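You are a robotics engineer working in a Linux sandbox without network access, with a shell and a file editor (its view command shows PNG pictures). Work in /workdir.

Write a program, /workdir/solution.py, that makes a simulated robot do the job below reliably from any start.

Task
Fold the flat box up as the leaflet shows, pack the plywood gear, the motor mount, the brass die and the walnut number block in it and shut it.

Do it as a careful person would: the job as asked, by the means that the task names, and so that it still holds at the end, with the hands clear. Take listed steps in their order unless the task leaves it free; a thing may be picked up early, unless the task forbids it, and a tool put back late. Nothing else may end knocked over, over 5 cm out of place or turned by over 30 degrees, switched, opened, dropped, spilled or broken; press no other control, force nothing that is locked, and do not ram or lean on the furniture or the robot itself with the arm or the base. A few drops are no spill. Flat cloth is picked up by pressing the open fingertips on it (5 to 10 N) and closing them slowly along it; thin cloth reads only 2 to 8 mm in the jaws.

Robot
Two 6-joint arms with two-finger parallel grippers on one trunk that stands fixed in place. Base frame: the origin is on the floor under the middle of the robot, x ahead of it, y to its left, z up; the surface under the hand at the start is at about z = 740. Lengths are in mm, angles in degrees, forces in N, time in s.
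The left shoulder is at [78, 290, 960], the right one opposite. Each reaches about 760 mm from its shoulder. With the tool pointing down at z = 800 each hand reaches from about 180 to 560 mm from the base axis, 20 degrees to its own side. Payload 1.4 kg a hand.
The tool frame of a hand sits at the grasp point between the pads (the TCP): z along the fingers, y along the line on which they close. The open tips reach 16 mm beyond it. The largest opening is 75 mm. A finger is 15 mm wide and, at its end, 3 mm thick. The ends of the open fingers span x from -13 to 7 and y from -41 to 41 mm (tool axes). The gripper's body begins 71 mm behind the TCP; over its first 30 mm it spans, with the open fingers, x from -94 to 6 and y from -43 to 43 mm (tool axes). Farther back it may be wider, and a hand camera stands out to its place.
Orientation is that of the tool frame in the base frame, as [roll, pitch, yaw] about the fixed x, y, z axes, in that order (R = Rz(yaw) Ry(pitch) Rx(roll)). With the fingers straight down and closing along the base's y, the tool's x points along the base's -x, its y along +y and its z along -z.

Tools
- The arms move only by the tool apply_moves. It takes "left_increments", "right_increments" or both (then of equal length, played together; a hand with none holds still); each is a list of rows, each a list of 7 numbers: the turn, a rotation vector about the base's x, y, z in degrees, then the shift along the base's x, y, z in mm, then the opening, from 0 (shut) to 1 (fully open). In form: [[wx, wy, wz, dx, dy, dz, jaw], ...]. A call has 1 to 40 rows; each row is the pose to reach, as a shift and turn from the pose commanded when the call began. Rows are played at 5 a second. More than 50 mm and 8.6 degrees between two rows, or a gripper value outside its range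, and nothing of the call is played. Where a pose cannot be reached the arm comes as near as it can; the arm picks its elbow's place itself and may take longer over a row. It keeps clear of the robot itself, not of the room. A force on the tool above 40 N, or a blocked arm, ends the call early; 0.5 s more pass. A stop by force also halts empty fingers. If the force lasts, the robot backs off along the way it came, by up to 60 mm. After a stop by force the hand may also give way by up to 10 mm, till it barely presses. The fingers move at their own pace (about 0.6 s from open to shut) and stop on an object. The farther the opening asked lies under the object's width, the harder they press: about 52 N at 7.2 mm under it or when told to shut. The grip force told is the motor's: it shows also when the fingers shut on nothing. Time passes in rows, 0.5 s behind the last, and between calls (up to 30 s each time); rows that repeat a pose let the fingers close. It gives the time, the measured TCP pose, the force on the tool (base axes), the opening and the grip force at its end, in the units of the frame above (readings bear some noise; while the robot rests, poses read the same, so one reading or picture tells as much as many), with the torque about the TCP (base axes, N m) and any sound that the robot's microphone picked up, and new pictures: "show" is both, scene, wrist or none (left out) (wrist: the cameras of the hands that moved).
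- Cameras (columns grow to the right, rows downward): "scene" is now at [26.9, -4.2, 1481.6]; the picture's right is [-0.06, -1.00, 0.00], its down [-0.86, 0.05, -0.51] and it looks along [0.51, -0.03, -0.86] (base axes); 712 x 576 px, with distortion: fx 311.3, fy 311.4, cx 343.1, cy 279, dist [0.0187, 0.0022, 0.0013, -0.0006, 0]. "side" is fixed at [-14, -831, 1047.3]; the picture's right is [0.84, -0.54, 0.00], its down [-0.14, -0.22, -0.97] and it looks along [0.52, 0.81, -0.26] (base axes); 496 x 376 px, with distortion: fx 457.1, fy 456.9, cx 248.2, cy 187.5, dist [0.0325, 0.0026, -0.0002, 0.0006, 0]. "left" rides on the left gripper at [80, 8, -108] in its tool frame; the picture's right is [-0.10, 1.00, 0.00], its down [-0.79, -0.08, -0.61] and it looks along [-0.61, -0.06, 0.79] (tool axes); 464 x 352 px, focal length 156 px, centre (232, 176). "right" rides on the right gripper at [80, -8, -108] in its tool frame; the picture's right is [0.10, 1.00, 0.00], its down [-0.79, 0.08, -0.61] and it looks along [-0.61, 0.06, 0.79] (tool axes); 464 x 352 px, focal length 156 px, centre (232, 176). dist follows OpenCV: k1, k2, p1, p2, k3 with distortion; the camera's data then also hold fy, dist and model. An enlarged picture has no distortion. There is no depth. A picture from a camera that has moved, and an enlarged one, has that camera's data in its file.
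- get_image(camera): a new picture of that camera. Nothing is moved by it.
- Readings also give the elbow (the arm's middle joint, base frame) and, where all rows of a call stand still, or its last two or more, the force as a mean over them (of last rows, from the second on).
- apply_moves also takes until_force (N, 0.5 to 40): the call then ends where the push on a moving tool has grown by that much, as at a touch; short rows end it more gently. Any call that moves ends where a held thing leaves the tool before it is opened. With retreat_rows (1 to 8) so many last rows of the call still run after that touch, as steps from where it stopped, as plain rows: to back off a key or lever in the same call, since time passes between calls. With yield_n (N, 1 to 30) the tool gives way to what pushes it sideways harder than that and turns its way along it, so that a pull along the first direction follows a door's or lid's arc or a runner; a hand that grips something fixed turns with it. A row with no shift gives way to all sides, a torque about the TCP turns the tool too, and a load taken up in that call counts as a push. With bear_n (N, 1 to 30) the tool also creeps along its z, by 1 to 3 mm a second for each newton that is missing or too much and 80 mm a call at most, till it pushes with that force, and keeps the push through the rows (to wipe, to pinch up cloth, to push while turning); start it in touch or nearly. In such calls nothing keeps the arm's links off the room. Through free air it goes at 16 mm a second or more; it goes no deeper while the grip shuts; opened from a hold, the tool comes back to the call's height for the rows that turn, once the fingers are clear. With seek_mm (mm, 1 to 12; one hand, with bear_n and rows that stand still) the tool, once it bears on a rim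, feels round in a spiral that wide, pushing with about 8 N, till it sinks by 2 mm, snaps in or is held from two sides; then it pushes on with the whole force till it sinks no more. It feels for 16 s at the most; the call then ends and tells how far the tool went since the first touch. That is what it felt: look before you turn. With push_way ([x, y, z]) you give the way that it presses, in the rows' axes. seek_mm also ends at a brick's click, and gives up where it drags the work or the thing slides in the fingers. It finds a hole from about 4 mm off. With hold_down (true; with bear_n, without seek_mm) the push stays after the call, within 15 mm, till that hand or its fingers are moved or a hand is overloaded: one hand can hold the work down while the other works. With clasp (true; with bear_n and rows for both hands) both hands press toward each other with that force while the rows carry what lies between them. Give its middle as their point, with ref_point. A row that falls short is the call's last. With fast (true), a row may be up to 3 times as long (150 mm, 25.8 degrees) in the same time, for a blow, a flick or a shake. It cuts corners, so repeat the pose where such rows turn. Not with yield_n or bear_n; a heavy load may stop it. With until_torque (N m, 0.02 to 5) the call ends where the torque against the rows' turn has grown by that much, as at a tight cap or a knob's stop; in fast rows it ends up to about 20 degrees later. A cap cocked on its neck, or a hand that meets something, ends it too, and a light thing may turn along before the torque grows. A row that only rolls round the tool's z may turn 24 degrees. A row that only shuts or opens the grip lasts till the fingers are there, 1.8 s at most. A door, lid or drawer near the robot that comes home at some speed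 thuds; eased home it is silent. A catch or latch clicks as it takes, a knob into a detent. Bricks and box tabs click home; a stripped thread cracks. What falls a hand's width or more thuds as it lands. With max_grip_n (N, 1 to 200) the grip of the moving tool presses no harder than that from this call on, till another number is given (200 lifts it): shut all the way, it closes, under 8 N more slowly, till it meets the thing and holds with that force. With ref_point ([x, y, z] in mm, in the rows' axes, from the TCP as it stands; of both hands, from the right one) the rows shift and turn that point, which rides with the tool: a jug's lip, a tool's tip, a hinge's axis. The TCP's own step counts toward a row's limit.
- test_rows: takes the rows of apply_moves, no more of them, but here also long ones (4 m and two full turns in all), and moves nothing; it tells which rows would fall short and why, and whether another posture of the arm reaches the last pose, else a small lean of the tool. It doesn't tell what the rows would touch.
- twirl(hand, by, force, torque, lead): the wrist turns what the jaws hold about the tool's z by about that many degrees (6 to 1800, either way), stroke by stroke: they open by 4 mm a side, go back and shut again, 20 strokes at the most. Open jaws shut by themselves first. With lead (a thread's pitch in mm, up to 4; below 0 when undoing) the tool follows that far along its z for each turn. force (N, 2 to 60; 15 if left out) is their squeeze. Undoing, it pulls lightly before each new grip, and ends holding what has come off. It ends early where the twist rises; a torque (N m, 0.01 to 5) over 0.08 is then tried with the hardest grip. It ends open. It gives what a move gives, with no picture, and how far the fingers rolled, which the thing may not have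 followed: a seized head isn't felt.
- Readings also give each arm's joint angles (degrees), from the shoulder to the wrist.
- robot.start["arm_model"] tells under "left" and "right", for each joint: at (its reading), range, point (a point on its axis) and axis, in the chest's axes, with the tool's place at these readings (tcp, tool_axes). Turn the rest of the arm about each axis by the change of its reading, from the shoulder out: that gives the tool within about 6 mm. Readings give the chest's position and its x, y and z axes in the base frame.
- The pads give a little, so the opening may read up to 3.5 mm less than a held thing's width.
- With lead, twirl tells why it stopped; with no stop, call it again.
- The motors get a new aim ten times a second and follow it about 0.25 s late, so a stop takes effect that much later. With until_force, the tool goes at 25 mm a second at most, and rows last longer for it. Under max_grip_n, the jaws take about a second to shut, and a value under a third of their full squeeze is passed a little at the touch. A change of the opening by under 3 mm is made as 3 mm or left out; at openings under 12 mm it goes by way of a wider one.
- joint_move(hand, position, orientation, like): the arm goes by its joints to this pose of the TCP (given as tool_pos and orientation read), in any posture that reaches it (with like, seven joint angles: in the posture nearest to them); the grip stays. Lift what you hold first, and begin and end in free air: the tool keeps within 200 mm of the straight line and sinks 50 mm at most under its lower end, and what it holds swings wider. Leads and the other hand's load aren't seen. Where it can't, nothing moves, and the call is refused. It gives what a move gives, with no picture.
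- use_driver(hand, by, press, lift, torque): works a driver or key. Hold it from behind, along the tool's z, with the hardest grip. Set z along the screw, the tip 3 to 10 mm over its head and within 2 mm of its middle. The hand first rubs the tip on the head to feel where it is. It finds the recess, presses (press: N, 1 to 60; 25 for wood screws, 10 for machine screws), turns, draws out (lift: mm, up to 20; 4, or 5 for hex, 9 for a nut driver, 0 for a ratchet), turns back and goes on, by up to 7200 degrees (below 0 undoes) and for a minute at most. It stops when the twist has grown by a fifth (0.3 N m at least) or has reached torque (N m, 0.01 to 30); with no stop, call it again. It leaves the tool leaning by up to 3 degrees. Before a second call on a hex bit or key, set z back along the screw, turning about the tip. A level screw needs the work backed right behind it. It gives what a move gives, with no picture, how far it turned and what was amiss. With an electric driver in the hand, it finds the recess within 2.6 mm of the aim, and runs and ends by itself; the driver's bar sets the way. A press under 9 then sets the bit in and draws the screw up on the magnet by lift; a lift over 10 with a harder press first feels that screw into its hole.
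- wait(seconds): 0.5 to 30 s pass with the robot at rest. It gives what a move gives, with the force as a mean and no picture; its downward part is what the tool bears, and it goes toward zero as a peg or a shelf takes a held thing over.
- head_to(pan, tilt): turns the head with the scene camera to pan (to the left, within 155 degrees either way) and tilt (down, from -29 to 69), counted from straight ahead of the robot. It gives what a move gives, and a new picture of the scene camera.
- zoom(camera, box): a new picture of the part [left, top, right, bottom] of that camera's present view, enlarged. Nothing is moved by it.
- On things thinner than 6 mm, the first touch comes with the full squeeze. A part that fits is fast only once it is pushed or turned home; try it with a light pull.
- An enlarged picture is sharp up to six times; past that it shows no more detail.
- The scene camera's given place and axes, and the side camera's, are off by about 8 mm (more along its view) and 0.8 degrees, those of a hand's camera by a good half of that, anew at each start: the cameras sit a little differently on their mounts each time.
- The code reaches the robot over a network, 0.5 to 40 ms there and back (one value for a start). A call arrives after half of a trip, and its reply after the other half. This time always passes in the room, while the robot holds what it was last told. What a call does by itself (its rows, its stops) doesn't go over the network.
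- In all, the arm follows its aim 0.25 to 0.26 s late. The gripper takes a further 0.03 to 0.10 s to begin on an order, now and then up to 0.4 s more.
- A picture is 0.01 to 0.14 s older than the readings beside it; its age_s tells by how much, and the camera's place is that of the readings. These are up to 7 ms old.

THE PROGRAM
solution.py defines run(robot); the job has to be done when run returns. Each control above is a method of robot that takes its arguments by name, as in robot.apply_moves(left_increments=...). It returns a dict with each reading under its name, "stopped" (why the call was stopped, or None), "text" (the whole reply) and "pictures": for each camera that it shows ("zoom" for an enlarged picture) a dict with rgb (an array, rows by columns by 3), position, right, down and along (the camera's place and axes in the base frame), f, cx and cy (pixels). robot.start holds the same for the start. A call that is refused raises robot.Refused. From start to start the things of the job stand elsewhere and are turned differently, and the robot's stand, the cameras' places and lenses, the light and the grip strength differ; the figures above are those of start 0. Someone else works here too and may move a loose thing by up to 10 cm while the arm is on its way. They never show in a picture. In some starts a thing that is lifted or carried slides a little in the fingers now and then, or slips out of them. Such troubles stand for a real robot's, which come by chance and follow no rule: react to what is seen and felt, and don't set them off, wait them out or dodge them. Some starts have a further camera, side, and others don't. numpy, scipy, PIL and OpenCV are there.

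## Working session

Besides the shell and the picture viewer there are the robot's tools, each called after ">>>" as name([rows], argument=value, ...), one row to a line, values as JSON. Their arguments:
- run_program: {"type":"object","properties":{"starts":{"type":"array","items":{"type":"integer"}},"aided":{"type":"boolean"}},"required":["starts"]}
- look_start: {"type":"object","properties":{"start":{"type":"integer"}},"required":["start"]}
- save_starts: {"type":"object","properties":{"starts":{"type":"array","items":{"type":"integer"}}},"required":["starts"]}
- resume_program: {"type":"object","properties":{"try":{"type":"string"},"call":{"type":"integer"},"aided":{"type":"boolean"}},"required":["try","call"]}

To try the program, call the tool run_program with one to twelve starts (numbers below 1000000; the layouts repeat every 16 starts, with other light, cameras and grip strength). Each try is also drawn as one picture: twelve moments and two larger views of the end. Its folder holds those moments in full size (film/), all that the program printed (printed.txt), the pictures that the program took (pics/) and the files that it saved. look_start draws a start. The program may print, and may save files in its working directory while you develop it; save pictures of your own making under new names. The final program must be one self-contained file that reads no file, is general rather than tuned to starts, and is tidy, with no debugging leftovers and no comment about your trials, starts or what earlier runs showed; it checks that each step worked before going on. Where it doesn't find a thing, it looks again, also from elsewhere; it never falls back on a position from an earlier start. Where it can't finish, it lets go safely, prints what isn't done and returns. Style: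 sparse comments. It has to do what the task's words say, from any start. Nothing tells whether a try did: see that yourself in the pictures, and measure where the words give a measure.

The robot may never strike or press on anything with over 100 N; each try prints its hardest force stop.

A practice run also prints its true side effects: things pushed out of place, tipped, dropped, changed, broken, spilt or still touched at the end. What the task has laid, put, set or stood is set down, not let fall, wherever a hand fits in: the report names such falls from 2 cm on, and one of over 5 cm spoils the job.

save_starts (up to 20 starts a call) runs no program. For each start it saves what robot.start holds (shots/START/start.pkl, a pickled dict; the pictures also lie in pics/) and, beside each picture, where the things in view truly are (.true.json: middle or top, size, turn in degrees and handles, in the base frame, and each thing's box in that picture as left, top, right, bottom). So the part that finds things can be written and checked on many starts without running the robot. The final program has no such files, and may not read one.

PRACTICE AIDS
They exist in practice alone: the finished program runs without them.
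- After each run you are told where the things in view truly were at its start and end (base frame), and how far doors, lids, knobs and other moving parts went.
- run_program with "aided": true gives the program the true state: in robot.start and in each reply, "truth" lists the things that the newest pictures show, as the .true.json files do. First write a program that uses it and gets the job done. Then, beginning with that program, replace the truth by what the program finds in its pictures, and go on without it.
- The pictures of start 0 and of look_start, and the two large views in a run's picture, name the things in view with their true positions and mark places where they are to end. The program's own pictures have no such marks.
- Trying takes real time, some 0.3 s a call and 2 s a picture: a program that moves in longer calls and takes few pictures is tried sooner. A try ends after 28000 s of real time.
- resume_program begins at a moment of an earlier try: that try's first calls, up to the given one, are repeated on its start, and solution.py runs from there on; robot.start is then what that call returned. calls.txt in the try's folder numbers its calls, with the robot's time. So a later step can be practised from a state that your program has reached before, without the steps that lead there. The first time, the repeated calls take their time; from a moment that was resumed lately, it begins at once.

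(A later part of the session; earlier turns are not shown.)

```bash
cd /workdir; for s in 24 30 22; do echo == $s; grep -v SAVED runs/062_start$s/log.txt | cut -c1-190 | head -70; done
```

```text
== 24
      locate True [241.1  79.1  97.2] [ 261.   62. -262.]
[47 t134 w212] surveyed box 256,64,98 e-5,2,-0.4 |  leaflet 570,113 gear 338,377 mount 546,524 die 353,568 block 530,392 8018 246,487 9018 427,-527
[47 t134 w212] relocate
    places 49s [(200, 19), (200, 19), (199, 19), (198, 19)]
[48 t134 w298] s47 carry [360. -40.] 86.0 right 15 27
    m54 g0 box 348,-23,88 e-5,0,0.1 | 
[57 t193 w351] s56 ('prise', 'side+') right -1 -5
    m62 g1 box 346,-24,88 e-6,0,-0.7 | s+ 18/18
[67 t213 w471] s66 ('prise', 'side+') right -1 -5
    m72 g0 box 346,-24,88 e-5,0,-0.6 | s+ 28/29
[75 t230 w490] s74 ('prise', 'side+') right 1 -3
      >> 80 stopped in row 2 (right hand): the force on the tool passed its limit at 40 N 
    MISHAP stopped in row 2 (right hand): the force on the tool passed its limit at 40 N (the readings are from after the stop); the commanded pose is now the me ['prise', 'follow', 'play', 
    m82 g0 box 348,-24,88 e-4,0,0.0 | s+ 36/38
[85 t246 w509] s84 ('bend', 'side+') right 5 -3
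    m90 g1 box 358,-27,88 e-5,0,0.1 | s+ 24/26
[95 t274 w535] s94 ('prise', 'side+') right 9 5
    m100 g0 box 362,-27,89 e-5,-0,-0.7 | s+ 21/23
[103 t291 w554] s102 ('prise', 'side+') right 12 8
    m108 g0 box 365,-28,90 e-5,0,-0.7 | be+ 2/1
[111 t304 w568] s110 ('prise', 'side+') right 16 12
    m116 g0 box 366,-29,91 e-5,-1,-0.8 | s+ 18/20
[119 t318 w583] s118 ('prise', 'side+') right 14 10
    m124 g0 box 366,-30,92 e-5,0,0.1 | 
[127 t331 w597] s126 ('prise', 'side+') left 11 7
    m133 g1 box 364,-29,92 e-4,0,0.1 | s+ 29/28
[138 t355 w621] s137 ('bend', 'side+') right 12 4
    m144 g0 box 379,-29,91 e-4,-1,-0.7 | s+ 68/68
[147 t384 w649] s146 ('prise', 'side-') right 6 6
    m152 g0 box 388,-23,92 e-5,-0,-0.0 | s- 11/13
[155 t399 w664] s154 ('prise', 'side-') right 5 5
    m161 g1 box 386,-19,92 e-5,1,-0.2 | 
[166 t426 w688] s165 ('prise', 'side-') right 4 4
    m171 g0 box 386,-19,92 e-4,1,-0.8 | 
[174 t443 w705] s173 ('prise', 'side-') right 5 5
    m179 g0 box 382,-15,92 e-5,0,-0.3 | 
[182 t457 w720] s181 ('prise', 'side-') right 6 6
    m187 g0 box 388,-15,93 e-5,0,0.1 | s- 27/29
[190 t475 w739] s189 ('bend', 'side-') right 3 3
    m195 g0 box 401,-14,94 e-5,-0,-0.8 | s- 85/86 fe- -7/-7 be- -8/-7
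[198 t498 w763] s197 ('bend', 'side+') left 13 1
    m204 g0 box 403,-13,94 e-5,0,0.2 | s+ 79/78
[207 t527 w790] s206 ('prise', 'top') left 12 4
    m212 g0 box 403,-9,95 e-4,1,-0.5 | top 8/1! inner -0/6!
[215 t544 w807] s214 ('prise', 'top') left 8 -0
Traceback (most recent call last):
  File "solution.py", line 2533, in run
    try: _run(robot)
         ~~~~^^^^^^^
  File "solution.py", line 2529, in run
    staged(Logged(Spy(robot)))
    ~~~~~~^^^^^^^^^^^^^^^^^^^^
  File "solution.py", line 2516, in staged
    stage()
    ~~~~~^^
  File "solution.py", line 2275, in fold_up
    if not self.take(steps):
           ~~~~~~~~~^^^^^^^
  File "solution.py", line 2462, in take
    ok = super().take(steps)
  File "solution.py", line 1998, in take
    self.attempt(getattr(self, step[0]), outcome(step, self.belief.angles()), *found[1:])
    ~~~~~~~~~~~~^^^^^^^^^^^^^^^^^^^^^^^^^^^^^^^^^^^^^^^^^^^^^^^^^^^^^^^^^^^^^^^^^^^^^^^^^
  File "solution.py", line 2468, in attempt
    self.stamp('s%d' % self.began, *what, way.side, '%.0f' % way.score, '%.0f' % self.score if self.score else '')
    ~~~~~~~~~~^^^^^^^^^^^^^^^^^^^^^^^^^^^^^^^^^^^^^^^^^^^^^^^^^^^^^^^^^^^^^^^^^^^^^^^^^^^^^^^^^^^^^^^^^^^^^^^^^^^^
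  File "solution.py", line 2456, in stamp
    raise SystemError('time')
SystemError: time

== 30
      locate True [ 327.2 -155.2   33.6] [ 325. -154.   33.]
[46 t108 w172] surveyed box 330,-154,33 e5,-0,-0.1 | back -2/-0 lid 2/-0 leaflet 543,-337 gear 705,152 mount 561,-35 die 507,56 block 714,-15 8018 608,183
[46 t108 w172] relocate
    places 42s [(196, 19), (196, 19), (195, 19), (194, 19)]
[47 t108 w246] transfer brass die right 7 5 False
      spot 50 right die [507.  59.] e3,-1,0 tilt 0
      spot 58 right die [ 563. -240.] e4,-1,0 tilt 0
    s59
[59 t174 w312] transfer motor mount right 5 5 False
      spot 61 right mount [560. -36.] e2,-3,-1 tilt 0
      spot 69 right mount [ 368. -562.] e2,-3,-1 tilt 0
    s70
[70 t195 w340] drag plywood gear left 8
      spot 72 left gear [702. 148.] e0,-7,0 tilt 0
      spot 74 left gear [701. 150.] e-1,-5,0 tilt 0
    s75
[75 t206 w355] drag plywood gear left 8
      spot 77 left gear [701. 151.] e-1,-4,0 tilt 0
      spot 79 left gear [681. 155.] e1,-4,0 tilt 0
    s80
[80 t216 w459] drag walnut number block right 8
      spot 83 right block [716. -13.] e3,-4,1 tilt 0
      spot 85 right block [702. -18.] e4,-2,1 tilt 0
    s86
[86 t233 w476] drag walnut number block right 9
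      spot 88 right block [702. -21.] e4,-5,-1 tilt 0
      spot 90 right block [686. -26.] e3,-4,-1 tilt 0
    s91
[91 t242 w484] drag walnut number block right 11
      spot 93 right block [685. -27.] e2,-5,-1 tilt 0
      spot 95 right block [677. -33.] e2,-7,1 tilt 0
    s96
[96 t251 w493] drag walnut number block right 12
      spot 98 right block [678. -30.] e3,-4,-1 tilt 0
      spot 100 right block [665. -34.] e4,-3,1 tilt 0
    s101
[101 t259 w500] transfer walnut number block right -12 -5 False
      spot 103 right block [660. -39.] e-1,-8,1 tilt 0
      spot 111 right block [ 623. -151.] e1,-5,-1 tilt 0
    s112
[112 t278 w515] s46 carry [400. -80.] 74.0 right 15 27
      fit refused 118 right
      locate True [ 375.  -100.    36.5] [371. -99.  37.]
    m117 g0 box 375,-100,37 e4,-1,-0.5 | 
[121 t294 w537] s120 ('prise', 'side+') right 16 16
    m126 g0 box 376,-102,36 e4,-0,-0.6 | s+ 12/11
[129 t311 w555] s128 ('prise', 'side+') right 16 16
    m134 g0 box 376,-103,36 e4,-0,-0.6 | s+ 26/27
[137 t324 w569] s136 ('prise', 'side+') right 16 16
    m143 g0 box 377,-104,36 e4,-0,0.1 | s+ 45/44
[146 t338 w585] s145 ('bend', 'side+') right 14 14
    m151 g0 box 375,-103,35 e4,-0,-0.5 | s+ 85/83
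[154 t361 w606] s153 ('prise', 'side-') right 16 16
    m159 g0 box 376,-105,35 e4,-0,-0.6 | 
[162 t375 w621] s161 ('prise', 'side-') right 16 16
    m167 g0 box 376,-107,36 e4,-1,-0.3 | s- 6/6
[170 t388 w636] s169 ('prise', 'side-') right 16 16
    m175 g0 box 376,-107,36 e4,-1,-0.1 | s- 22/24
[178 t402 w654] s177 ('prise', 'side-') right 16 16
    m183 g0 box 375,-105,36 e4,-0,-0.0 | s- 38/39
[186 t416 w668] s185 ('bend', 'side-') right 14 14
    m191 g0 box 378,-109,36 e4,-0,-0.6 | s- 85/84
[194 t438 w691] s193 ('prise', 'top') left -1 -9
    m200 g0 box 376,-112,37 e5,-0,-0.1 | top 7/0! inner -0/7! s- 68/84!
[203 t458 w713] s202 ('bend', 'side-') right 14 14
    m209 g0 box 377,-116,38 e5,-0,-0.7 | top 8/0! inner -0/7! s- 84/84
[212 t487 w738] s211 ('prise', 'top') left -1 -9
    m218 g0 box 376,-118,38 e4,-1,-0.7 | top 7/0! inner -0/6! s- 70/84!
[221 t504 w758] s220 ('prise', 'top') left -5 -13
    m226 g0 box 378,-117,38 e5,-1,-0.7 | top 12/0! inner 1/14! s- 70/84!
== 22
      locate True [ 349.2 -133.4   35.8] [ 341. -128.   36.]
[47 t117 w194] surveyed box 340,-131,35 e-1,-3,-1.2 |  leaflet 483,-307 gear 437,108 mount 688,158 die 528,159 block 612,43 8018 -18,-636 9018 595,231
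[47 t117 w194] relocate
    places 45s [(196, 19), (195, 19), (193, 19), (193, 19)]
[48 t117 w281] transfer plywood gear right 7 5 False
      spot 51 right gear [435. 109.] e-1,-5,0 tilt 0
      spot 59 right gear [ 255. -461.] e-7,-2,0 tilt 0
    s60
[60 t187 w340] transfer brass die right -10 -7 False
      spot 62 right die [526. 159.] e0,-7,0 tilt 0
      spot 70 right die [ 313. -545.] e-9,-3,0 tilt 0
    s71
[71 t217 w462] transfer walnut number block right -13 -6 False
      spot 73 right block [609.  40.] e-2,-10,-1 tilt 0
      spot 82 right block [ 369. -613.] e-8,-4,1 tilt 0
    s83
[83 t247 w486] transfer motor mount left -11 -7 False
      spot 85 left mount [689. 156.] e1,-11,-1 tilt 0
      spot 93 left mount [616. 339.] e2,-11,-2 tilt 0
    s94
[94 t266 w502] s47 carry [400.   0.] 74.0 right 15 27
      fit refused 100 right
      locate True [379.  -36.7  43.3] [380. -33.  44.]
    m99 g0 box 379,-37,43 e-1,-4,-0.7 | 
[103 t287 w527] s102 ('prise', 'side+') right 14 14
    m108 g0 box 380,-39,43 e-1,-4,-0.7 | s+ 9/10
[111 t304 w544] s110 ('prise', 'side+') right 14 14
    m116 g1 box 380,-39,43 e-0,-4,-0.7 | s+ 27/27
[121 t322 w563] s120 ('prise', 'side+') right 14 14
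    m126 g0 box 380,-41,43 e-1,-4,-1.1 | s+ 42/42
[129 t337 w580] s128 ('bend', 'side+') right 13 13
    m134 g0 box 377,-41,42 e-1,-4,-1.2 | s+ 85/84
[137 t359 w603] s136 ('prise', 'side-') right 15 15
    m142 g0 box 377,-40,42 e-0,-3,-1.2 | s- 20/20
[145 t373 w618] s144 ('prise', 'side-') right 15 15
    m151 g0 box 375,-39,42 e-0,-4,-1.1 | s- 39/39
[154 t388 w636] s153 ('bend', 'side-') right 13 13
    m159 g0 box 369,-39,43 e-0,-4,-1.1 | s- 81/80
[162 t411 w660] s161 ('prise', 'top') left 9 1
    m168 g1 box 369,-38,43 e-1,-4,-1.1 | top 8/4 inner 1/5!
[173 t433 w680] s172 ('prise', 'top') left 9 1
    m179 g0 box 371,-38,43 e-0,-5,-1.1 | top 13/5! inner 1/12!
[182 t451 w698] s181 ('prise', 'top') left 8 0
    m187 g0 box 371,-37,43 e0,-4,-1.0 | front 2/-0 top 15/3! inner 1/17!
[190 t465 w723] s189 ('sweep', 'back_ear-') right 12 25
    m199 g0 box 370,-37,43 e-1,-4,-1.0 | top 15/4! inner 2/17! s- 77/76 be- 90/87
[202 t499 w764] s201 ('sweep', 'front_ear+') left 15 31
    m212 g0 box 370,-38,43 e-1,-5,-0.9 | top 16/4! inner 3/17! s+ 80/79 fe+ 86/85
[215 t540 w804] s214 ('sweep', 'front_ear-') right -9 -8
Traceback (most recent call last):
  File "solution.py", line 2533, in run
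    try: _run(robot)
         ~~~~^^^^^^^
  File "solution.py", line 2529, in run
    staged(Logged(Spy(robot)))
    ~~~~~~^^^^^^^^^^^^^^^^^^^^
  File "solution.py", line 2516, in staged
    stage()
    ~~~~~^^
  File "solution.py", line 2275, in fold_up
    if not self.take(steps):
           ~~~~~~~~~^^^^^^^
  File "solution.py", line 2462, in take
    ok = super().take(steps)
  File "solution.py", line 1998, in take
    self.attempt(getattr(self, step[0]), outcome(step, self.belief.angles()), *found[1:])
    ~~~~~~~~~~~~^^^^^^^^^^^^^^^^^^^^^^^^^^^^^^^^^^^^^^^^^^^^^^^^^^^^^^^^^^^^^^^^^^^^^^^^^
  File "solution.py", line 2468, in attempt
    self.stamp('s%d' % self.began, *what, way.side, '%.0f' % way.score, '%.0f' % self.score if self.score else '')
    ~~~~~~~~~~^^^^^^^^^^^^^^^^^^^^^^^^^^^^^^^^^^^^^^^^^^^^^^^^^^^^^^^^^^^^^^^^^^^^^^^^^^^^^^^^^^^^^^^^^^^^^^^^^^^^
```

```bash
cd /workdir/dev; cat kin.py shape.py model.py
```

```text
import re
from collections import Counter
from contextlib import suppress
from itertools import takewhile

import numpy as np
import cv2
from scipy.spatial.transform import Rotation
from scipy import ndimage

SIGN = {'left': -1.0, 'right': 1.0}
Q_LOW = np.array([-148.0, -88.0, 2.0, -88.0, 2.0, -118.0])
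Q_HIGH = np.array([173.0, 118.0, 175.0, 88.0, 178.0, 118.0])
UPPER, FORE, FORE_BEND, WRIST = 264.0, 252.24, 13.76, 74.0
TCP_IN_WRIST = np.array([44.0, 0.0, 166.3])
UP = np.array([0.0, 0.0, 1.0])


def vec(*a):
    return np.array(a, float)


def unit(v):
    v = np.asarray(v, float)
    return v / np.linalg.norm(v)


def rx(a):
    c, s = np.cos(np.radians(a)), np.sin(np.radians(a))
    return np.array([[1, 0, 0], [0, c, -s], [0, s, c]])


def ry(a):
    c, s = np.cos(np.radians(a)), np.sin(np.radians(a))
    return np.array([[c, 0, s], [0, 1, 0], [-s, 0, c]])


def rz(a):
    c, s = np.cos(np.radians(a)), np.sin(np.radians(a))
    return np.array([[c, -s, 0], [s, c, 0], [0, 0, 1]])


def rot(v):
    return cv2.Rodrigues(np.radians(np.asarray(v, float)))[0]


def rotvec(R):
    return np.degrees(Rotation.from_matrix(R).as_rotvec())


def pose(R=np.eye(3), p=(0, 0, 0)):
    T = np.eye(4)
    T[:3, :3] = R
    T[:3, 3] = p
    return T


def inv(T):
    return pose(T[:3, :3].T, -T[:3, :3].T @ T[:3, 3])


def apply(T, p):
    return np.asarray(p, float) @ T[:3, :3].T + T[:3, 3]


def arm_root(side):
    return vec(60.0, -300.0 * SIGN[side], 960.0)


def chain(side, q):
    """Shoulder, elbow, wrist pitch joint, wrist centre and the tool's pose."""
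    s = SIGN[side]
    Z = rz(s * q[0])
    shoulder = arm_root(side) + 20 * Z[:, 0]
    elbow = shoulder + UPPER * (Z @ ry(q[1]))[:, 2]
    pitch = elbow + FORE * (Z @ ry(q[1] + q[2] - FORE_BEND))[:, 2]
    A = Z @ ry(q[1] + q[2] + q[3])
    wrist = pitch + WRIST * A[:, 2]
    R = A @ rx(s * (q[4] - 90)) @ rz(s * q[5])
    return shoulder, elbow, pitch, wrist, pose(R, wrist + R @ TCP_IN_WRIST)


def fk(side, q):
    return chain(side, q)[4]


def ik(side, T):
    """Joint angles, and how far the nearest joint is from its end (below 0: out of reach)."""
    s = SIGN[side]
    w = T[:3, 3] - T[:3, :3] @ TCP_IN_WRIST - arm_root(side)
    phi = np.degrees(np.arctan2(w[1], w[0]))
    M = rz(-phi) @ T[:3, :3]
    a = np.arctan2(M[0, 2], M[2, 2]) % (2 * np.pi)
    c = -np.degrees(np.arcsin(np.clip(M[1, 2], -1, 1)))
    d = np.degrees(np.arctan2(M[1, 0], M[1, 1]))
    r, h = np.hypot(w[0], w[1]) - 20 - WRIST * np.sin(a), w[2] - WRIST * np.cos(a)
    span = np.hypot(r, h)
    bend = np.arccos(np.clip((span ** 2 - UPPER ** 2 - FORE ** 2) / (2 * UPPER * FORE), -1, 1))
    q2 = np.degrees(np.arctan2(r, h) - np.arctan2(FORE * np.sin(bend), UPPER + FORE * np.cos(bend)))
    q3 = np.degrees(bend) + FORE_BEND
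    q = vec(s * phi, q2, q3, np.degrees(a) - q2 - q3, 90 + s * c, s * d)
    return q, min((q - Q_LOW).min(), (Q_HIGH - q).min(), UPPER + FORE - span)


TRUNK, NECK = (vec(-80, -430, 790), vec(160, 430, 850)), (vec(-90, -40, 850), vec(-5, 40, 1600))
ARM_BASE = vec(5, 245, 850), vec(115, 355, 1010)
TIP = vec(0, 0, 16)
DOWN = ry(180)
STIFFNESS = vec(1.15, 1.3, 1.25, 0.25, 0.22, 0.18)
# Balls (x, y, z, radius) in the tool's frame; a finger's y counts from its pad.
FINGER_BALLS = np.array([
    (3.5, 1, 13.5, 2.5), (-3, 1, 13.5, 2.5), (2, 2, 3, 4), (-13, 2, 1, 4), (1, 3, -12, 5), (-14, 3, -12, 5),
    (-28, 3, -13, 5), (-1, 6, -28, 8), (-22, 6, -28, 8), (-44, 5, -28, 7), (-3, 12, -49, 12), (-28, 12, -49, 12),
    (-52, 10, -47, 11), (-72, 8, -47, 9), (-90, 8, -51, 8)], float)
BODY_BALLS = np.array([(x, y, -76, 16) for x in (-6, -44, -82) for y in (-32, 0, 32)]
                      + [(-44, 0, z, 33) for z in (-105, -135, -165)]
                      + [(x, 0, -121, 10) for x in (5, 25, 45, 65)] + [(88, 0, -118, 27)], float)
RADII = np.r_[FINGER_BALLS[:, 3], FINGER_BALLS[:, 3], BODY_BALLS[:, 3], 35, 35, 40, 45, 40, 38, 38, 38, 52, 40, 40]
IS_FINGER = np.arange(len(RADII)) < 2 * len(FINGER_BALLS)
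IS_TIP = IS_FINGER & (RADII < 4.5)
HAND = np.arange(len(RADII)) < 2 * len(FINGER_BALLS) + len(BODY_BALLS)
SHUT_FINGERS = np.array([(x, s * np.interp(d, (0, 28, 72), (2.7, 5, 23) if x > 0 else (2.7, 5, 14)), -d)
                         for d in np.arange(0, 56, 2.0) for x in (6, -5 - d) for s in (-1, 1)])


def turns(axis, degrees):
    a = np.radians(np.asarray(degrees, float))
    R = np.zeros(a.shape + (3, 3))
    i, j = (axis + 1) % 3, (axis + 2) % 3
    R[..., axis, axis], R[..., i, i], R[..., j, j], R[..., j, i], R[..., i, j] = 1, np.cos(a), np.cos(a), np.sin(a), -np.sin(a)
    return R


def poses_of(R, p):
    T = np.zeros(np.broadcast_shapes(R.shape[:-2], np.shape(p)[:-1]) + (4, 4))
    T[..., :3, :3], T[..., :3, 3], T[..., 3, 3] = R, p, 1
    return T


def tip_poses(R, tip):
    """Tool poses with these orientations whose fingertips lie at these points."""
    return poses_of(R, tip - R @ TIP)


def lifted(T, d):
    T = np.array(T)
    T[..., :3, 3] += d
    return T


def many_ik(side, T):
    """Like ik, for an array of poses."""
    s, R = SIGN[side], T[..., :3, :3]
    w = T[..., :3, 3] - R @ TCP_IN_WRIST - arm_root(side)
    phi = np.degrees(np.arctan2(w[..., 1], w[..., 0]))
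    M = turns(2, -phi) @ R
    a = np.arctan2(M[..., 0, 2], M[..., 2, 2]) % (2 * np.pi)
    c = -np.degrees(np.arcsin(np.clip(M[..., 1, 2], -1, 1)))
    d = np.degrees(np.arctan2(M[..., 1, 0], M[..., 1, 1]))
    r, h = np.hypot(w[..., 0], w[..., 1]) - 20 - WRIST * np.sin(a), w[..., 2] - WRIST * np.cos(a)
    bend = np.arccos(np.clip((r * r + h * h - UPPER ** 2 - FORE ** 2) / (2 * UPPER * FORE), -1, 1))
    q2 = np.degrees(np.arctan2(r, h) - np.arctan2(FORE * np.sin(bend), UPPER + FORE * np.cos(bend)))
    q3 = np.degrees(bend) + FORE_BEND
    return np.stack([s * phi, q2, q3, np.degrees(a) - q2 - q3, 90 + s * c, s * d], -1)


def joint_room(q):
    """Degrees to the nearest end of a joint's range, or to a stretched elbow."""
    return np.minimum(np.minimum(q - Q_LOW, Q_HIGH - q).min(-1), (q[..., 2] - 30) / 2)


def links(side, q):
    """Each joint's place and the axes of the link behind it, for an array of joint angles."""
    s = SIGN[side]
    Z = turns(2, s * q[..., 0])
    shoulder = arm_root(side) + 20 * Z[..., 0]
    elbow = shoulder + UPPER * (Z @ turns(1, q[..., 1]))[..., 2]
    F = Z @ turns(1, q[..., 1] + q[..., 2])
    pitch = elbow + 245 * F[..., 2] - 60 * F[..., 0]
    A = Z @ turns(1, q[..., 1] + q[..., 2] + q[..., 3])
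    R = A @ turns(0, s * (q[..., 4] - 90)) @ turns(2, s * q[..., 5])
    return shoulder, elbow, pitch, pitch + WRIST * A[..., 2], F, A, R


def compliance(side, q):
    """Degrees that each soft joint gives for a force (N) and a torque (N m) at the fingertips."""
    shoulder, elbow, pitch, wrist, _, A, R = links(side, q)
    tip, s = wrist + R @ (TCP_IN_WRIST + TIP), SIGN[side]
    joints = [(arm_root(side), s * UP + 0 * tip), (shoulder, A[..., 1]), (elbow, A[..., 1]), (pitch, A[..., 1]),
              (wrist, s * A[..., 0]), (wrist, s * R[..., 2])]
    return np.stack([np.concatenate([np.cross(axis, tip - p) / 1000, axis], -1) for p, axis in joints], -2) / STIFFNESS[:, None]


def deflection(side, q, force):
    return (compliance(side, q)[..., :3] @ force[..., None])[..., 0]


def hand_balls(T, opening):
    """Centres of the balls that stand for a hand."""
    finger = FINGER_BALLS[:, :3]
    local = np.r_[finger, finger * (1, -1, 1), BODY_BALLS[:, :3]]
    spread = np.outer(np.r_[np.ones(len(finger)), -np.ones(len(finger)), np.zeros(len(BODY_BALLS))], (0, 0.5, 0))
    return T[..., None, :3, 3] + (local + np.asarray(opening, float)[..., None, None] * spread) @ np.swapaxes(T[..., :3, :3], -1, -2)


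def arm_balls(side, q, opening):
    shoulder, elbow, pitch, wrist, F, A, R = links(side, q)
    hand = hand_balls(tip_poses(R, wrist + R @ (TCP_IN_WRIST + TIP)), opening)
    rest = [wrist - 48 * A[..., 0], wrist - 70 * A[..., 0], (wrist + pitch) / 2 - 30 * A[..., 0]]
    rest += [pitch - k * F[..., 2] for k in (0, 45, 90, 135, 180)]
    rest += [elbow - 25 * F[..., 0], 0.7 * elbow + 0.3 * shoulder, 0.4 * elbow + 0.6 * shoulder]
    return np.concatenate([hand, np.stack(rest, -2)], -2)


def block_gap(points, low, high):
    d = np.maximum(low - points, points - high)
    out = np.maximum(d, 0)
    return np.sqrt(np.einsum('...i,...i', out, out)) + np.minimum(np.maximum(np.maximum(d[..., 0], d[..., 1]), d[..., 2]), 0)


def seen_from(T, points):
    return (points - T[..., None, :3, 3]) @ T[..., :3, :3]


def body_gap(balls):
    """How far an arm is from the robot's fixed parts, and its hand from its own upper arm."""
    fixed = np.minimum(block_gap(balls, *TRUNK), block_gap(balls, *NECK)) - RADII
    bases = block_gap(np.abs(balls[..., :-3, :]), *ARM_BASE) - RADII[:-3]
    bulky = HAND & ~IS_FINGER
    upper = np.linalg.norm(balls[..., bulky, None, :] - balls[..., None, -3:, :], axis=-1) - RADII[bulky, None] - RADII[-3:]
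    return np.minimum(np.minimum(fixed.min(-1), bases.min(-1)), upper.min((-1, -2)))


def arms_gap(a, b):
    square = (a * a).sum(-1)[..., :, None] + (b * b).sum(-1)[..., None, :] - 2 * a @ np.swapaxes(b, -1, -2)
    return (np.sqrt(np.maximum(square, 0)) - RADII - RADII[:, None]).min((-1, -2))


TABLE_Z = 740.0
CARD = 2.8
FLOOR_Z = TABLE_Z + CARD / 2


def mirrored(half):
    return half + [(u, -v) for u, v in half[::-1]]


def make_panels():
    """name: (parent, point on the crease, outward direction, outline), on the flat blank."""
    panels = {
        'base': (None, None, None, mirrored([(81.5, 86.5), (-81.5, 86.5)])),
        'front': ('base', (81.5, 0), (1, 0), mirrored([(132.5, 87.7), (88, 87.7), (81.5, 86.5)])),
        'top': ('front', (132.5, 0), (1, 0), mirrored([(139.5, 83.4), (132.5, 83.4)])),
        'inner': ('top', (139.5, 0), (1, 0), mirrored(
            [(187.7, 30), (190.8, 32), (190.8, 63), (187.7, 65), (187.7, 80.5), (139.5, 83.2)])),
        'back': ('base', (-81.5, 0), (-1, 0), mirrored([(-81.5, 86.3), (-132.7, 86.3)])),
        'lid': ('back', (-132.7, 0), (-1, 0), mirrored([(-132.7, 82.5), (-285.7, 82.5)])),
        'flap': ('lid', (-285.7, 0), (-1, 0), mirrored([(-285.7, 77), (-328, 65.7)])),
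    }
    ear = [(78.5, 89.6), (137, 89.6), (137, 125.3), (117, 135.2), (78.5, 135.2)]
    wing = [(-139, 82.4), (-140.5, 90), (-146, 100), (-157, 109.5), (-171, 118.3), (-185.3, 125),
            (-261.7, 125), (-278.5, 82.4)]
    for s, tag in ((1, '+'), (-1, '-')):
        panels['side' + tag] = ('base', (0, 86.5 * s), (0, s), [
            (78.5, 86.5 * s), (78.5, 137 * s), (-78.5, 137 * s), (-78.5, 86.5 * s)])
        for e, name in ((1, 'front_ear'), (-1, 'back_ear')):
            panels[name + tag] = ('side' + tag, (78.5 * e, 0), (e, 0), [(u * e, v * s) for u, v in ear])
        panels['wing' + tag] = ('lid', (0, 82.4 * s), (0, s), [(u, v * s) for u, v in wing])
    return panels


PANELS = make_panels()


CREASES = [name for name in PANELS if name != 'base']
# On the flat blank: x along the crease, y outward over its panel.
CREASE_FRAMES = {name: pose(np.c_[np.cross(vec(*out, 0), UP), vec(*out, 0), UP], (*point, 0))
                 for name, (parent, point, out, _) in PANELS.items() if parent}


def panel_poses(box, angles):
    """Each panel's pose; an angle may be an array."""
    poses = {'base': box}
    for name, frame in CREASE_FRAMES.items():
        poses[name] = poses[PANELS[name][0]]
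        if np.any(angles.get(name, 0)):
            poses[name] = poses[name] @ frame @ poses_of(turns(0, angles[name]), 0) @ inv(frame)
    return poses


def hangs_from(name, others):
    return name in others or name != 'base' and hangs_from(PANELS[name][0], others)


def box_pose(x, y, heading):
    return pose(rz(heading), (x, y, FLOOR_Z))


def outline(name, z=0.0):
    flat = np.array(PANELS[name][3], float)
    return np.c_[flat, np.full(len(flat), z)]


def outline_samples(step=6.0):
    """Points along every panel's rim, with the rim's direction."""
    samples = {}
    for name in PANELS:
        corners, points, along = outline(name), [], []
        for a, b in zip(corners, np.roll(corners, -1, 0)):
            n = int(np.linalg.norm(b - a) / step)
            points += [a + (b - a) * (i + 0.5) / n for i in range(n)]
            along += [unit(b - a)] * n
        samples[name] = np.array(points), np.array(along)
    return samples


RIMS = outline_samples()
BLANK_CORNER, BLANK = vec(-332, -141), np.zeros((527, 282), np.uint8)
for number, panel_name in enumerate(PANELS, 1):
    cv2.fillPoly(BLANK, [np.int32((outline(panel_name)[:, 1::-1] - BLANK_CORNER[::-1] - 0.5) * 16)], number, shift=4)


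def nearest_card(poses, eye, points):
    """How far along the rays from the eye through these points the first card lies; 1 is at the point."""
    depth = np.full(points.shape[:-1], np.inf)
    for number, T in enumerate(poses.values(), 1):
        start = seen_from(T, eye[..., None, :])
        ray = seen_from(T, points) - start
        t = -start[..., 2] / (ray[..., 2] + 1e-9)
        cell = np.clip(start[..., :2] + t[..., None] * ray[..., :2] - BLANK_CORNER, 0, np.array(BLANK.shape) - 1).astype(int)
        depth = np.where((BLANK[cell[..., 0], cell[..., 1]] == number) & (t > 0), np.minimum(t, depth), depth)
    return depth
```

```bash
cd /workdir/dev; cat motion.py plan.py
```

```text
class Trouble(Exception):
    pass


class Mishap(Trouble):
    """A step went wrong, but can be tried again."""


def blend(A, B, t):
    return pose(rot(rotvec(B[:3, :3] @ A[:3, :3].T) * t) @ A[:3, :3], A[:3, 3] * (1 - t) + B[:3, 3] * t)


def strides(A, B, mm, degrees):
    return max(np.linalg.norm(B[:3, 3] - A[:3, 3]) / mm, np.linalg.norm(rotvec(B[:3, :3] @ A[:3, :3].T)) / degrees)


def line(A, B, mm=30.0, degrees=6.0):
    n = max(1, int(np.ceil(strides(A, B, mm, degrees))))
    return [blend(A, B, (i + 1) / n) for i in range(n)]


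def measured_pose(reading, side):
    return pose(Rotation.from_euler('xyz', reading[side + '_orientation'], degrees=True).as_matrix(), reading[side + '_tool_pos'])


class Arm:
    """Keeps the commanded pose and learns how far each joint trails it through friction."""
    most_lean = 7.5

    def __init__(self, side, belief, reading):
        self.side, self.belief = side, belief
        self.read(reading)
        self.restart()
        self.command = measured_pose(reading, side)
        self.weights = np.array([np.diag([2.0, 60.0, 4.0])] * 6)
        self.sums = np.array([W @ (band, slope, 0) for W, band, slope in
                              zip(self.weights, (0.3, 1.3, 1.1, 1.1, 0.8, 0.7), (0, 0.12, 0.2, 0, 0, 0))])

    def read(self, reading):
        self.q = np.delete(np.array(reading[self.side + '_joint angles'], float), 2)
        self.width = reading[self.side + '_gripper_width']

    def restart(self):
        self.aim, self.way, self.jaw = self.q.copy(), np.zeros(6), min(self.width / 75, 1)
        self.push, self.load = np.zeros(3), np.zeros(6)

    def lag(self):
        return self.q - ik(self.side, self.command)[0]

    def features(self, q, way):
        return np.c_[-way, -way * joint_loads(self.side, q), np.ones(6)]

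    def expected_lag(self, q, way):
        return (self.features(q, way) * np.linalg.solve(self.weights, self.sums[..., None])[..., 0]).sum(1)

    def learn(self, moved):
        for j, (f, lag) in enumerate(zip(self.features(self.q, self.way), self.lag())):
            if moved[j]:
                self.weights[j] += 4 * np.outer(f, f)
                self.sums[j] += 4 * f * lag

    def tool(self):
        return true_tool(self.side, self.belief[self.side], self.q, self.lag())

    def aimed(self):
        return true_tool(self.side, self.belief[self.side], self.aim, -self.way)

    def joints(self, T, way=np.zeros(6)):
        q = ik(self.side, T)[0]
        for _ in range(3):
            q = ik(self.side, T @ inv(true_tool(self.side, self.belief[self.side], q, -way)) @ fk(self.side, q))[0]
        return q

    def insist(self, goal, limit, upward=True):
        """Leans harder toward a pose, up to this force. Gives how far the fingertips are from it."""
        give = compliance(self.side, self.aim)[:, :3]
        error = apply(goal, TIP) - apply(self.tool(), TIP)
        if error[2] > 0 and not upward:
            self.load[2] = error[2] = 0
        distance = np.linalg.norm(error) + 1e-6
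        softness = 1000 * (give.T * STIFFNESS) @ np.radians(give) + 0.7 * np.eye(3)
        self.load[:3] += np.linalg.solve(softness, error) * max(1 - 1.5 / distance, 0)
        self.load /= max(1, np.linalg.norm(self.load) / limit, np.abs(give @ self.load[:3]).max() / self.most_lean)
        return distance

    def commands(self, path, pushes):
        """For each true pose, what to command so that the tips get there despite friction, and push as asked."""
        commands, self.run = [], np.zeros(6)
        for T, push in zip(path, pushes):
            change = self.joints(T, self.way) - self.aim
            way = np.where(np.abs(change) > 0.08, np.sign(change), self.way)
            self.run = np.where(way == self.way, self.run, 0) + np.abs(change)
            self.way, self.aim, self.push = way, self.joints(T, way), push
            lean = compliance(self.side, self.aim) @ (self.load + np.r_[push, 0, 0, 0])
            q = self.aim - self.expected_lag(self.aim, way) + lean / max(1, np.abs(lean).max() / self.most_lean)
            q = np.clip(q, Q_LOW + 1.5, Q_HIGH - 1.5)
            q[2] = max(q[2], FORE_BEND + 3)
            commands.append(fk(self.side, q))
        return commands


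class Rig:
    """The robot, with poses given and told as they truly are."""
    carried, clicks = None, 0

    def __init__(self, robot):
        self.robot = robot
        self.gains = {name: colour_gains(name, robot.start['pictures'][name]) for name in ('scene', 'left', 'right')}
        self.belief = Belief()
        self.arms = {side: Arm(side, self.belief, robot.start) for side in SIGN}
        self.reply = robot.start

    def view(self, name, picture):
        view = View(picture, self.gains[name])
        view.name = name
        if name in SIGN:
            view.q, view.lag = self.arms[name].q, self.arms[name].lag()
        view.T = self.belief.camera(view, self.belief[name])
        return view

    def picture(self, name):
        return self.view(name, self.robot.get_image(camera=name)['pictures'][name])

    def zoomed(self, name, box):
        return self.view(name, self.robot.zoom(camera=name, box=[int(b) for b in box])['pictures']['zoom'])

    def play(self, paths, jaws=None, pushes=None, free=False, **options):
        """Runs true tool poses, five a second. A jaw is one opening or one for each pose."""
        count = max(len(path) for path in paths.values())
        padded = lambda items: list(items) + [items[-1]] * (count - len(items))
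        steps = {}
        for side, path in paths.items():
            arm = self.arms[side]
            openings = padded(np.atleast_1d((jaws or {}).get(side, arm.jaw)))
            forces = padded(np.atleast_2d((pushes or {}).get(side, np.zeros(3))))
            steps[side] = list(zip(arm.commands(padded(path), forces), openings))
        for _ in range(12):
            steps = self.send(self.short_rows(steps), options)
            if not steps:
                break
        if free:
            for side in paths:
                self.arms[side].learn(self.arms[side].run > 2.5)

    def settle(self, side):
        """Makes the pose that a hand has got to its commanded one."""
        arm = self.arms[side]
        arm.command = measured_pose(self.reply, side)
        with suppress(self.robot.Refused):
            self.robot.joint_move(hand=side, position=self.reply[side + '_tool_pos'], orientation=self.reply[side + '_orientation'])
        arm.restart()

    def short_rows(self, steps):
        rows = {side: [(self.arms[side].command, None)] for side in steps}
        for step in zip(*steps.values()):
            last = [items[-1][0] for items in rows.values()]
            n = max(1, int(np.ceil(max(strides(A, B, 48, 8.3) for A, (B, _) in zip(last, step)))))
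            for items, A, (B, jaw) in zip(rows.values(), last, step):
                items += [(blend(A, B, (k + 1) / n), jaw) for k in range(n)]
        return {side: items[1:] for side, items in rows.items()}

    def send(self, rows, options):
        """Plays as many rows as fit in a call and gives those that are left. Card that yields between the jaws
        is reported as lost; that only interrupts a move, unless a part is being carried."""
        arguments, done = {}, 40
        for side, items in rows.items():
            arm = self.arms[side]
            R, p = arm.command[:3, :3], arm.command[:3, 3]
            arguments[side + '_increments'] = [np.r_[rotvec(T[:3, :3] @ R.T), T[:3, 3] - p, jaw].tolist() for T, jaw in items[:done]]
            arm.command, arm.jaw = items[:done][-1]
        self.reply = self.robot.apply_moves(**arguments, **options)
        for arm in self.arms.values():
            arm.read(self.reply)
        stop = self.reply['stopped']
        self.clicks += len(re.findall('click', self.reply['text']))
        if not stop and 'out of reach' in self.reply['text']:
            for side in rows:
                self.settle(side)
            raise Mishap('a pose is out of reach')
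        if not stop:
            return {side: items[done:] for side, items in rows.items() if items[done:]}
        wanted = {side: rows.get(side) or [(arm.command, arm.jaw)] for side, arm in self.arms.items()}
        for side, arm in self.arms.items():
            arm.command = measured_pose(self.reply, side)
        if self.carried or 'left the tool' not in stop:
            for arm in self.arms.values():
                arm.restart()
            raise Mishap(stop)
        done, count = int(re.search(r'\d+', stop + '1').group()) - 1, max(map(len, wanted.values()))
        return {side: (items + items[-1:] * count)[min(done, count - 1):count] for side, items in wanted.items()}


PANEL_BOUNDS = {name: (outline(name, -CARD / 2).min(0), outline(name, CARD / 2).max(0)) for name in PANELS}
PARKS = [vec(a, b, c, d, 90, 0) for a in (-5, -25, -45, -70) for b, c, d in ((5, 95, 65), (-20, 90, 70))]


def table_slack(balls, part=np.s_[:]):
    """Clearance beyond what is needed, in mm, as in the two below."""
    height = balls[..., 2] - RADII[part] - TABLE_Z
    return np.where(IS_TIP[part], 8 * (height + 2.5), np.where(IS_FINGER[part], 4 * height, height - 10)).min(-1)


def box_slack(balls, panels, touched=(), part=np.s_[:], keen=4):
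    slack = 99
    for name, T in panels.items():
        gap = block_gap(seen_from(T, balls), *PANEL_BOUNDS[name]) - RADII[part]
        near = 99 if name in touched else keen * (gap - 0.5)
        slack = np.minimum(slack, np.where(IS_FINGER[part], near, gap - 5).min(-1))
    return slack


def card_gap(points, panels):
    return np.min([block_gap(apply(inv(T), points), *PANEL_BOUNDS[name]) for name, T in panels.items()], 0)


def shapes_of(angles, changes):
    """Each panel's poses in the box's frame, for a list of changes to the angles."""
    series = {name: np.array([change.get(name, angles.get(name, 0)) for change in changes]) for name in CREASES}
    return panel_poses(np.tile(np.eye(4), (len(changes), 1, 1)), series)


class Stroke:
    """Ways of doing one thing with one hand, in the box's frame: tool poses [way, step], and for
    each step the opening, the downward push and the box's shape. Ways that foul the box are dropped."""

    def __init__(self, T, opening, shapes, press=0.0, touched=(), cost=0.0):
        self.opening, self.press = (np.broadcast_to(a, T.shape[1]).astype(float) for a in (opening, press))
        self.shapes = shapes
        balls = hand_balls(T, self.opening)
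        slack = np.minimum(table_slack(balls + FLOOR_Z * UP, HAND), box_slack(balls, shapes, touched, HAND)).min(1)
        keep = slack > 0
        self.T, self.slack, self.cost = T[keep], slack[keep], np.broadcast_to(cost, len(T))[keep]


class Way:
    """One of a stroke's ways, by one hand."""

    def __init__(self, stroke, side, index, score, q, balls):
        self.side, self.score, self.q, self.balls = side, score, q, balls
        self.T, self.opening, self.pushes = stroke.T[index], stroke.opening, -np.outer(stroke.press, UP)


class Room:
    """What stands round the box, as blocks (pose, low corner, high corner)."""

    def __init__(self):
        self.blocks, self.table = {}, None
        self.doubt, self.chance = 0, np.random.default_rng(5)

    def inset(self, points):
        """How far inside the table's edge these points lie."""
        return -block_gap(apply(inv(self.table[0]), points), *self.table[1:])

    def slack(self, balls, touched=()):
        slack = np.minimum(body_gap(balls) - 14, table_slack(balls))
        for name, (T, low, high) in self.blocks.items():
            gap = block_gap(seen_from(T, balls), low, high) - RADII
            near = 99 if name in touched else 2 * (gap - 3)
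            slack = np.minimum(slack, np.where(IS_FINGER, near, gap - 10).min(-1))
        return slack

    def gap(self, points, but=()):
        """How far these points are from the trunk and from what stands round the box."""
        gaps = [block_gap(apply(inv(T), points), low, high) for name, (T, low, high) in self.blocks.items() if name not in but]
        return np.min(gaps + [block_gap(points, *TRUNK)], 0)

    def ways(self, stroke, box, sides=tuple(SIGN), tried=30, touched=()):
        """A stroke's possible ways with the box at this pose, the best first; with doubt, less surely so."""
        found = []
        for side in sides:
            q = many_ik(side, box @ stroke.T)
            room = 2 * (joint_room(q).min(1) - 5)
            room[np.abs(np.diff(q, axis=1)).max((1, 2), initial=0) > 100] = -1
            slack = np.minimum(room, stroke.slack)
            bonus = 0.1 * np.minimum(room, 40) - stroke.cost - np.maximum(80 - q[..., 2].min(1), 0) / 8
            bonus += self.chance.uniform(-1.5, 1.5, len(q)) * self.doubt
            order = np.argsort(-np.minimum(slack, 12) - bonus)
            order = order[slack[order] > 0]
            if len(order) > tried:
                order = order[np.r_[np.arange(tried // 3), np.linspace(tried // 3, len(order) - 1, tried - tried // 3).astype(int)]]
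            balls = arm_balls(side, q[order], stroke.opening)
            slack = np.minimum(slack[order], self.slack(balls, touched).min(1))
            order, balls, slack = order[slack > 0], balls[slack > 0], slack[slack > 0]
            slack = np.minimum(slack, box_slack(seen_from(box, balls[..., ~HAND, :]), stroke.shapes, (), ~HAND).min(1))
            if stroke.press.any():
                driven = q[order] + deflection(side, q[order], -np.outer(stroke.press, UP))
                slack = np.minimum(slack, body_gap(arm_balls(side, driven, stroke.opening)).min(1) - 12)
                slack = np.minimum(slack, 2 * (joint_room(driven).min(1) - 3))
                slack = np.minimum(slack, self.inset(balls[:, stroke.press > 0][:, :, IS_TIP]).max(2).min(1) - 4)
            found += [Way(stroke, side, i, min(s, 12) + bonus[i], q[i], b) for i, s, b in zip(order, slack, balls) if s > 0]
        return sorted(found, key=lambda way: -way.score)

    def pair(self, ways, hold, box):
        """The best of these ways together with a way of holding by the other hand, and their score."""
        holds, best = self.ways(hold, box, sorted({OTHER[way.side] for way in ways}), 60), None
        for way in ways:
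            others = [h for h in holds if h.side != way.side]
            if not others or best and way.score + others[0].score < best[0]:
                continue
            pressed = np.array([h.balls[-1] for h in others])
            gaps = arms_gap(pressed[:, None], way.balls[None, ::2]).min(1) - 24
            for other, gap in zip(others, gaps):
                score = way.score + other.score + min(gap - 25, 0) / 2
                if gap > 0 and (not best or score > best[0]):
                    best = score, way, other
        return best

    def route(self, side, start, goal, opening, other, boxes, loaded):
        """Joint angles to pass through on a free way from start to goal, or None."""
        def slack(q):
            balls = arm_balls(side, q, opening)
            spare = np.minimum(np.minimum(self.slack(balls), box_slack(balls, boxes, keen=0.7)) - 9, arms_gap(balls, other) - 16)
            spare = np.minimum(spare, 2 * (balls[..., IS_TIP, 2].min(-1) - TABLE_Z - 25))
            if loaded:
                load = balls[..., IS_TIP, :].mean(-2) + 10 * UP
                spare = np.minimum(spare, np.minimum(self.gap(load), card_gap(load, boxes)) - 42)
            return np.minimum(spare, 4 * (joint_room(q) - 3))

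        ends = np.minimum(slack(np.array([start, goal])) - 3, 0)

        def free(a, b):
            q = np.linspace(a, b, int(np.abs(b - a).max() / 2) + 2)
            floors = [least + 2 * np.maximum(np.abs(q - end).max(1) - 9, 0) for end, least in zip((start, goal), ends)]
            return (slack(q) >= np.minimum(np.minimum(*floors), 0)).all()

        if free(start, goal):
            return [goal]
        rng = np.random.default_rng(0)
        raised = [many_ik(side, lifted(fk(side, q), (0, 0, z))) for q in (start, goal) for z in (40, 90)]
        around = [end + rng.normal(0, 1, (25, 6)) * (12, 12, 15, 20, 15, 20) for end in (start, goal, (start + goal) / 2)]
        stops = np.concatenate([raised, PARKS, *around])
        stops = stops[slack(stops) > 4]
        length = lambda a, b: np.abs((a - b) * (1.3, 1.3, 1, 0.7, 0.6, 0.4)).max()
        stops = sorted(stops, key=lambda q: length(start, q) + length(q, goal))[:40]
        firsts, lasts = [], []
        for q in stops:
            first, last = free(start, q), free(q, goal)
            if first and last:
                return [q, goal]
            firsts += [q] * int(first)
            lasts += [q] * int(last)
        for a, b in sorted(((a, b) for a in firsts for b in lasts), key=lambda ab: length(start, ab[0]) + length(*ab) + length(ab[1], goal))[:80]:
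            if free(a, b):
                return [a, b, goal]


def leanings(most, count, seed=0):
    """Orientations with the fingers within so many degrees of straight down, and their tilts."""
    rng = np.random.default_rng(seed)
    tilt, toward, yaw = most * rng.random(count) ** 0.7, rng.uniform(0, 360, count), rng.uniform(0, 360, count)
    return turns(2, toward) @ turns(1, tilt) @ turns(2, yaw - toward) @ DOWN, tilt


def hover(T, height=78):
    return lifted(T, np.maximum(height - T[..., 2, 3] - 16 * T[..., 2, 2], 30)[..., None] * UP)


class Mover(Rig):
    """Brings the hands to where they work, round whatever is in the way."""

    def __init__(self, robot):
        super().__init__(robot)
        self.room = Room()

    def balls(self, side):
        arm = self.arms[side]
        return arm_balls(side, many_ik(side, arm.aimed()), 75 * arm.jaw)

    def try_go(self, side, goal, opening):
        arm = self.arms[side]
        start = many_ik(side, arm.aimed())
        widest = max(opening, 75 * arm.jaw, arm.width)
        stops = self.room.route(side, start, goal, widest, self.balls(OTHER[side]), self.belief.panels(), self.carried)
        if stops is None:
            return False
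        path = []
        for a, b in zip([start] + stops, stops):
            n = int(np.abs((b - a) * (1.2, 1.2, 1, 0.8, 0.8, 0.7)).max() / 5.5) + 1
            path += [fk(side, q) for q in np.linspace(a, b, n + 1)[1:]]
        self.play({side: path + path[-1:]}, {side: opening / 75}, free=True)
        return True

    def park(self, side, clear_of=None, parks=PARKS):
        for q in parks:
            balls = arm_balls(side, q, 75)
            spare = min(self.room.slack(balls), box_slack(balls, self.belief.panels()))
            if spare > 15 and (clear_of is None or arms_gap(balls, clear_of).min() > 35):
                if self.try_go(side, q, 75 * self.arms[side].jaw):
                    return True
        return False

    def make_room(self, way):
        if arms_gap(self.balls(OTHER[way.side]), way.balls).min() < 30:
            if not self.park(OTHER[way.side], way.balls) and not (self.park(way.side) and self.park(OTHER[way.side], way.balls)):
                raise Mishap('the arms are in each other\'s way')

    def go(self, way, step=0, opening=None, alone=True):
        """Brings a hand to a pose of its way; if it works alone, the other arm may have to give way."""
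        move = lambda: self.try_go(way.side, way.q[step], way.opening[step] if opening is None else opening)
        if not (move() or alone and self.park(OTHER[way.side], way.balls) and move() or self.park(way.side) and move()):
            raise Mishap('there is no free way for the %s hand' % way.side)

    def follow(self, side, T, opening=None, pushes=None, mm=14.0, **options):
        """Passes through these poses from where the hand is, in short rows."""
        arm = self.arms[side]
        T = np.reshape(T, (-1, 4, 4))
        opening = np.broadcast_to(75 * arm.jaw if opening is None else opening, len(T))
        pushes = np.broadcast_to(np.zeros(3) if pushes is None else pushes, (len(T), 3))
        path, jaws, forces, last = [], [], [], (arm.aimed(), 75 * arm.jaw, arm.push)
        for step in zip(T, opening, pushes):
            part = line(last[0], step[0], mm, 7)
            path += part
            jaws += list(np.linspace(last[1], step[1], len(part) + 1)[1:] / 75)
            forces += list(np.linspace(last[2], step[2], len(part) + 1)[1:])
            last = step
        self.play({side: path}, {side: np.clip(jaws, 0, 1)}, {side: forces}, **options)

    def force(self, side, goal, opening, limit, lag, tries=4, upward=True):
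        """Goes to a pose against a load, leaning harder while the hand falls behind. Gives by how much it still does."""
        for _ in range(tries):
            self.follow(side, goal, opening, mm=10)
            behind = self.arms[side].insist(goal, limit, upward)
            if behind < lag:
                break
        return behind

    def withdraw(self):
        """Lets go and lifts whichever hand is down at the work. A part that is still held is set down first."""
        for side, arm in self.arms.items():
            arm.load, arm.most_lean = np.zeros(6), Arm.most_lean
            for _ in range(3):
                try:
                    self.let_go(side)
                    break
                except Mishap:
                    continue
        self.carried = None

    def let_go(self, side):
        arm = self.arms[side]
        if self.carried and self.carried[0] == side and arm.width > 20:
            back, self.carried = self.carried[1], None
            high = max(arm.tool()[2, 3], back[2, 3] + 75 * (strides(arm.tool(), back, 15, 30) > 1))
            self.follow(side, [lifted(T, (high - T[2, 3]) * UP) for T in (arm.tool(), back)] + [back], 0)
        T = arm.tool()
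        if apply(T, TIP)[2] < TABLE_Z + 75:
            self.play({side: [T] * 3}, {side: min(arm.width + 14, 75) / 75 * (arm.width > 1)}, max_grip_n=200)
            self.follow(side, [lifted(T, -12 * T[:3, 2]), hover(lifted(T, -16 * T[:3, 2]), FLOOR_Z + 95)])

    def leave(self):
        self.withdraw()
        for side in SIGN:
            try:
                self.park(side)
            except Mishap:
                self.withdraw()
```

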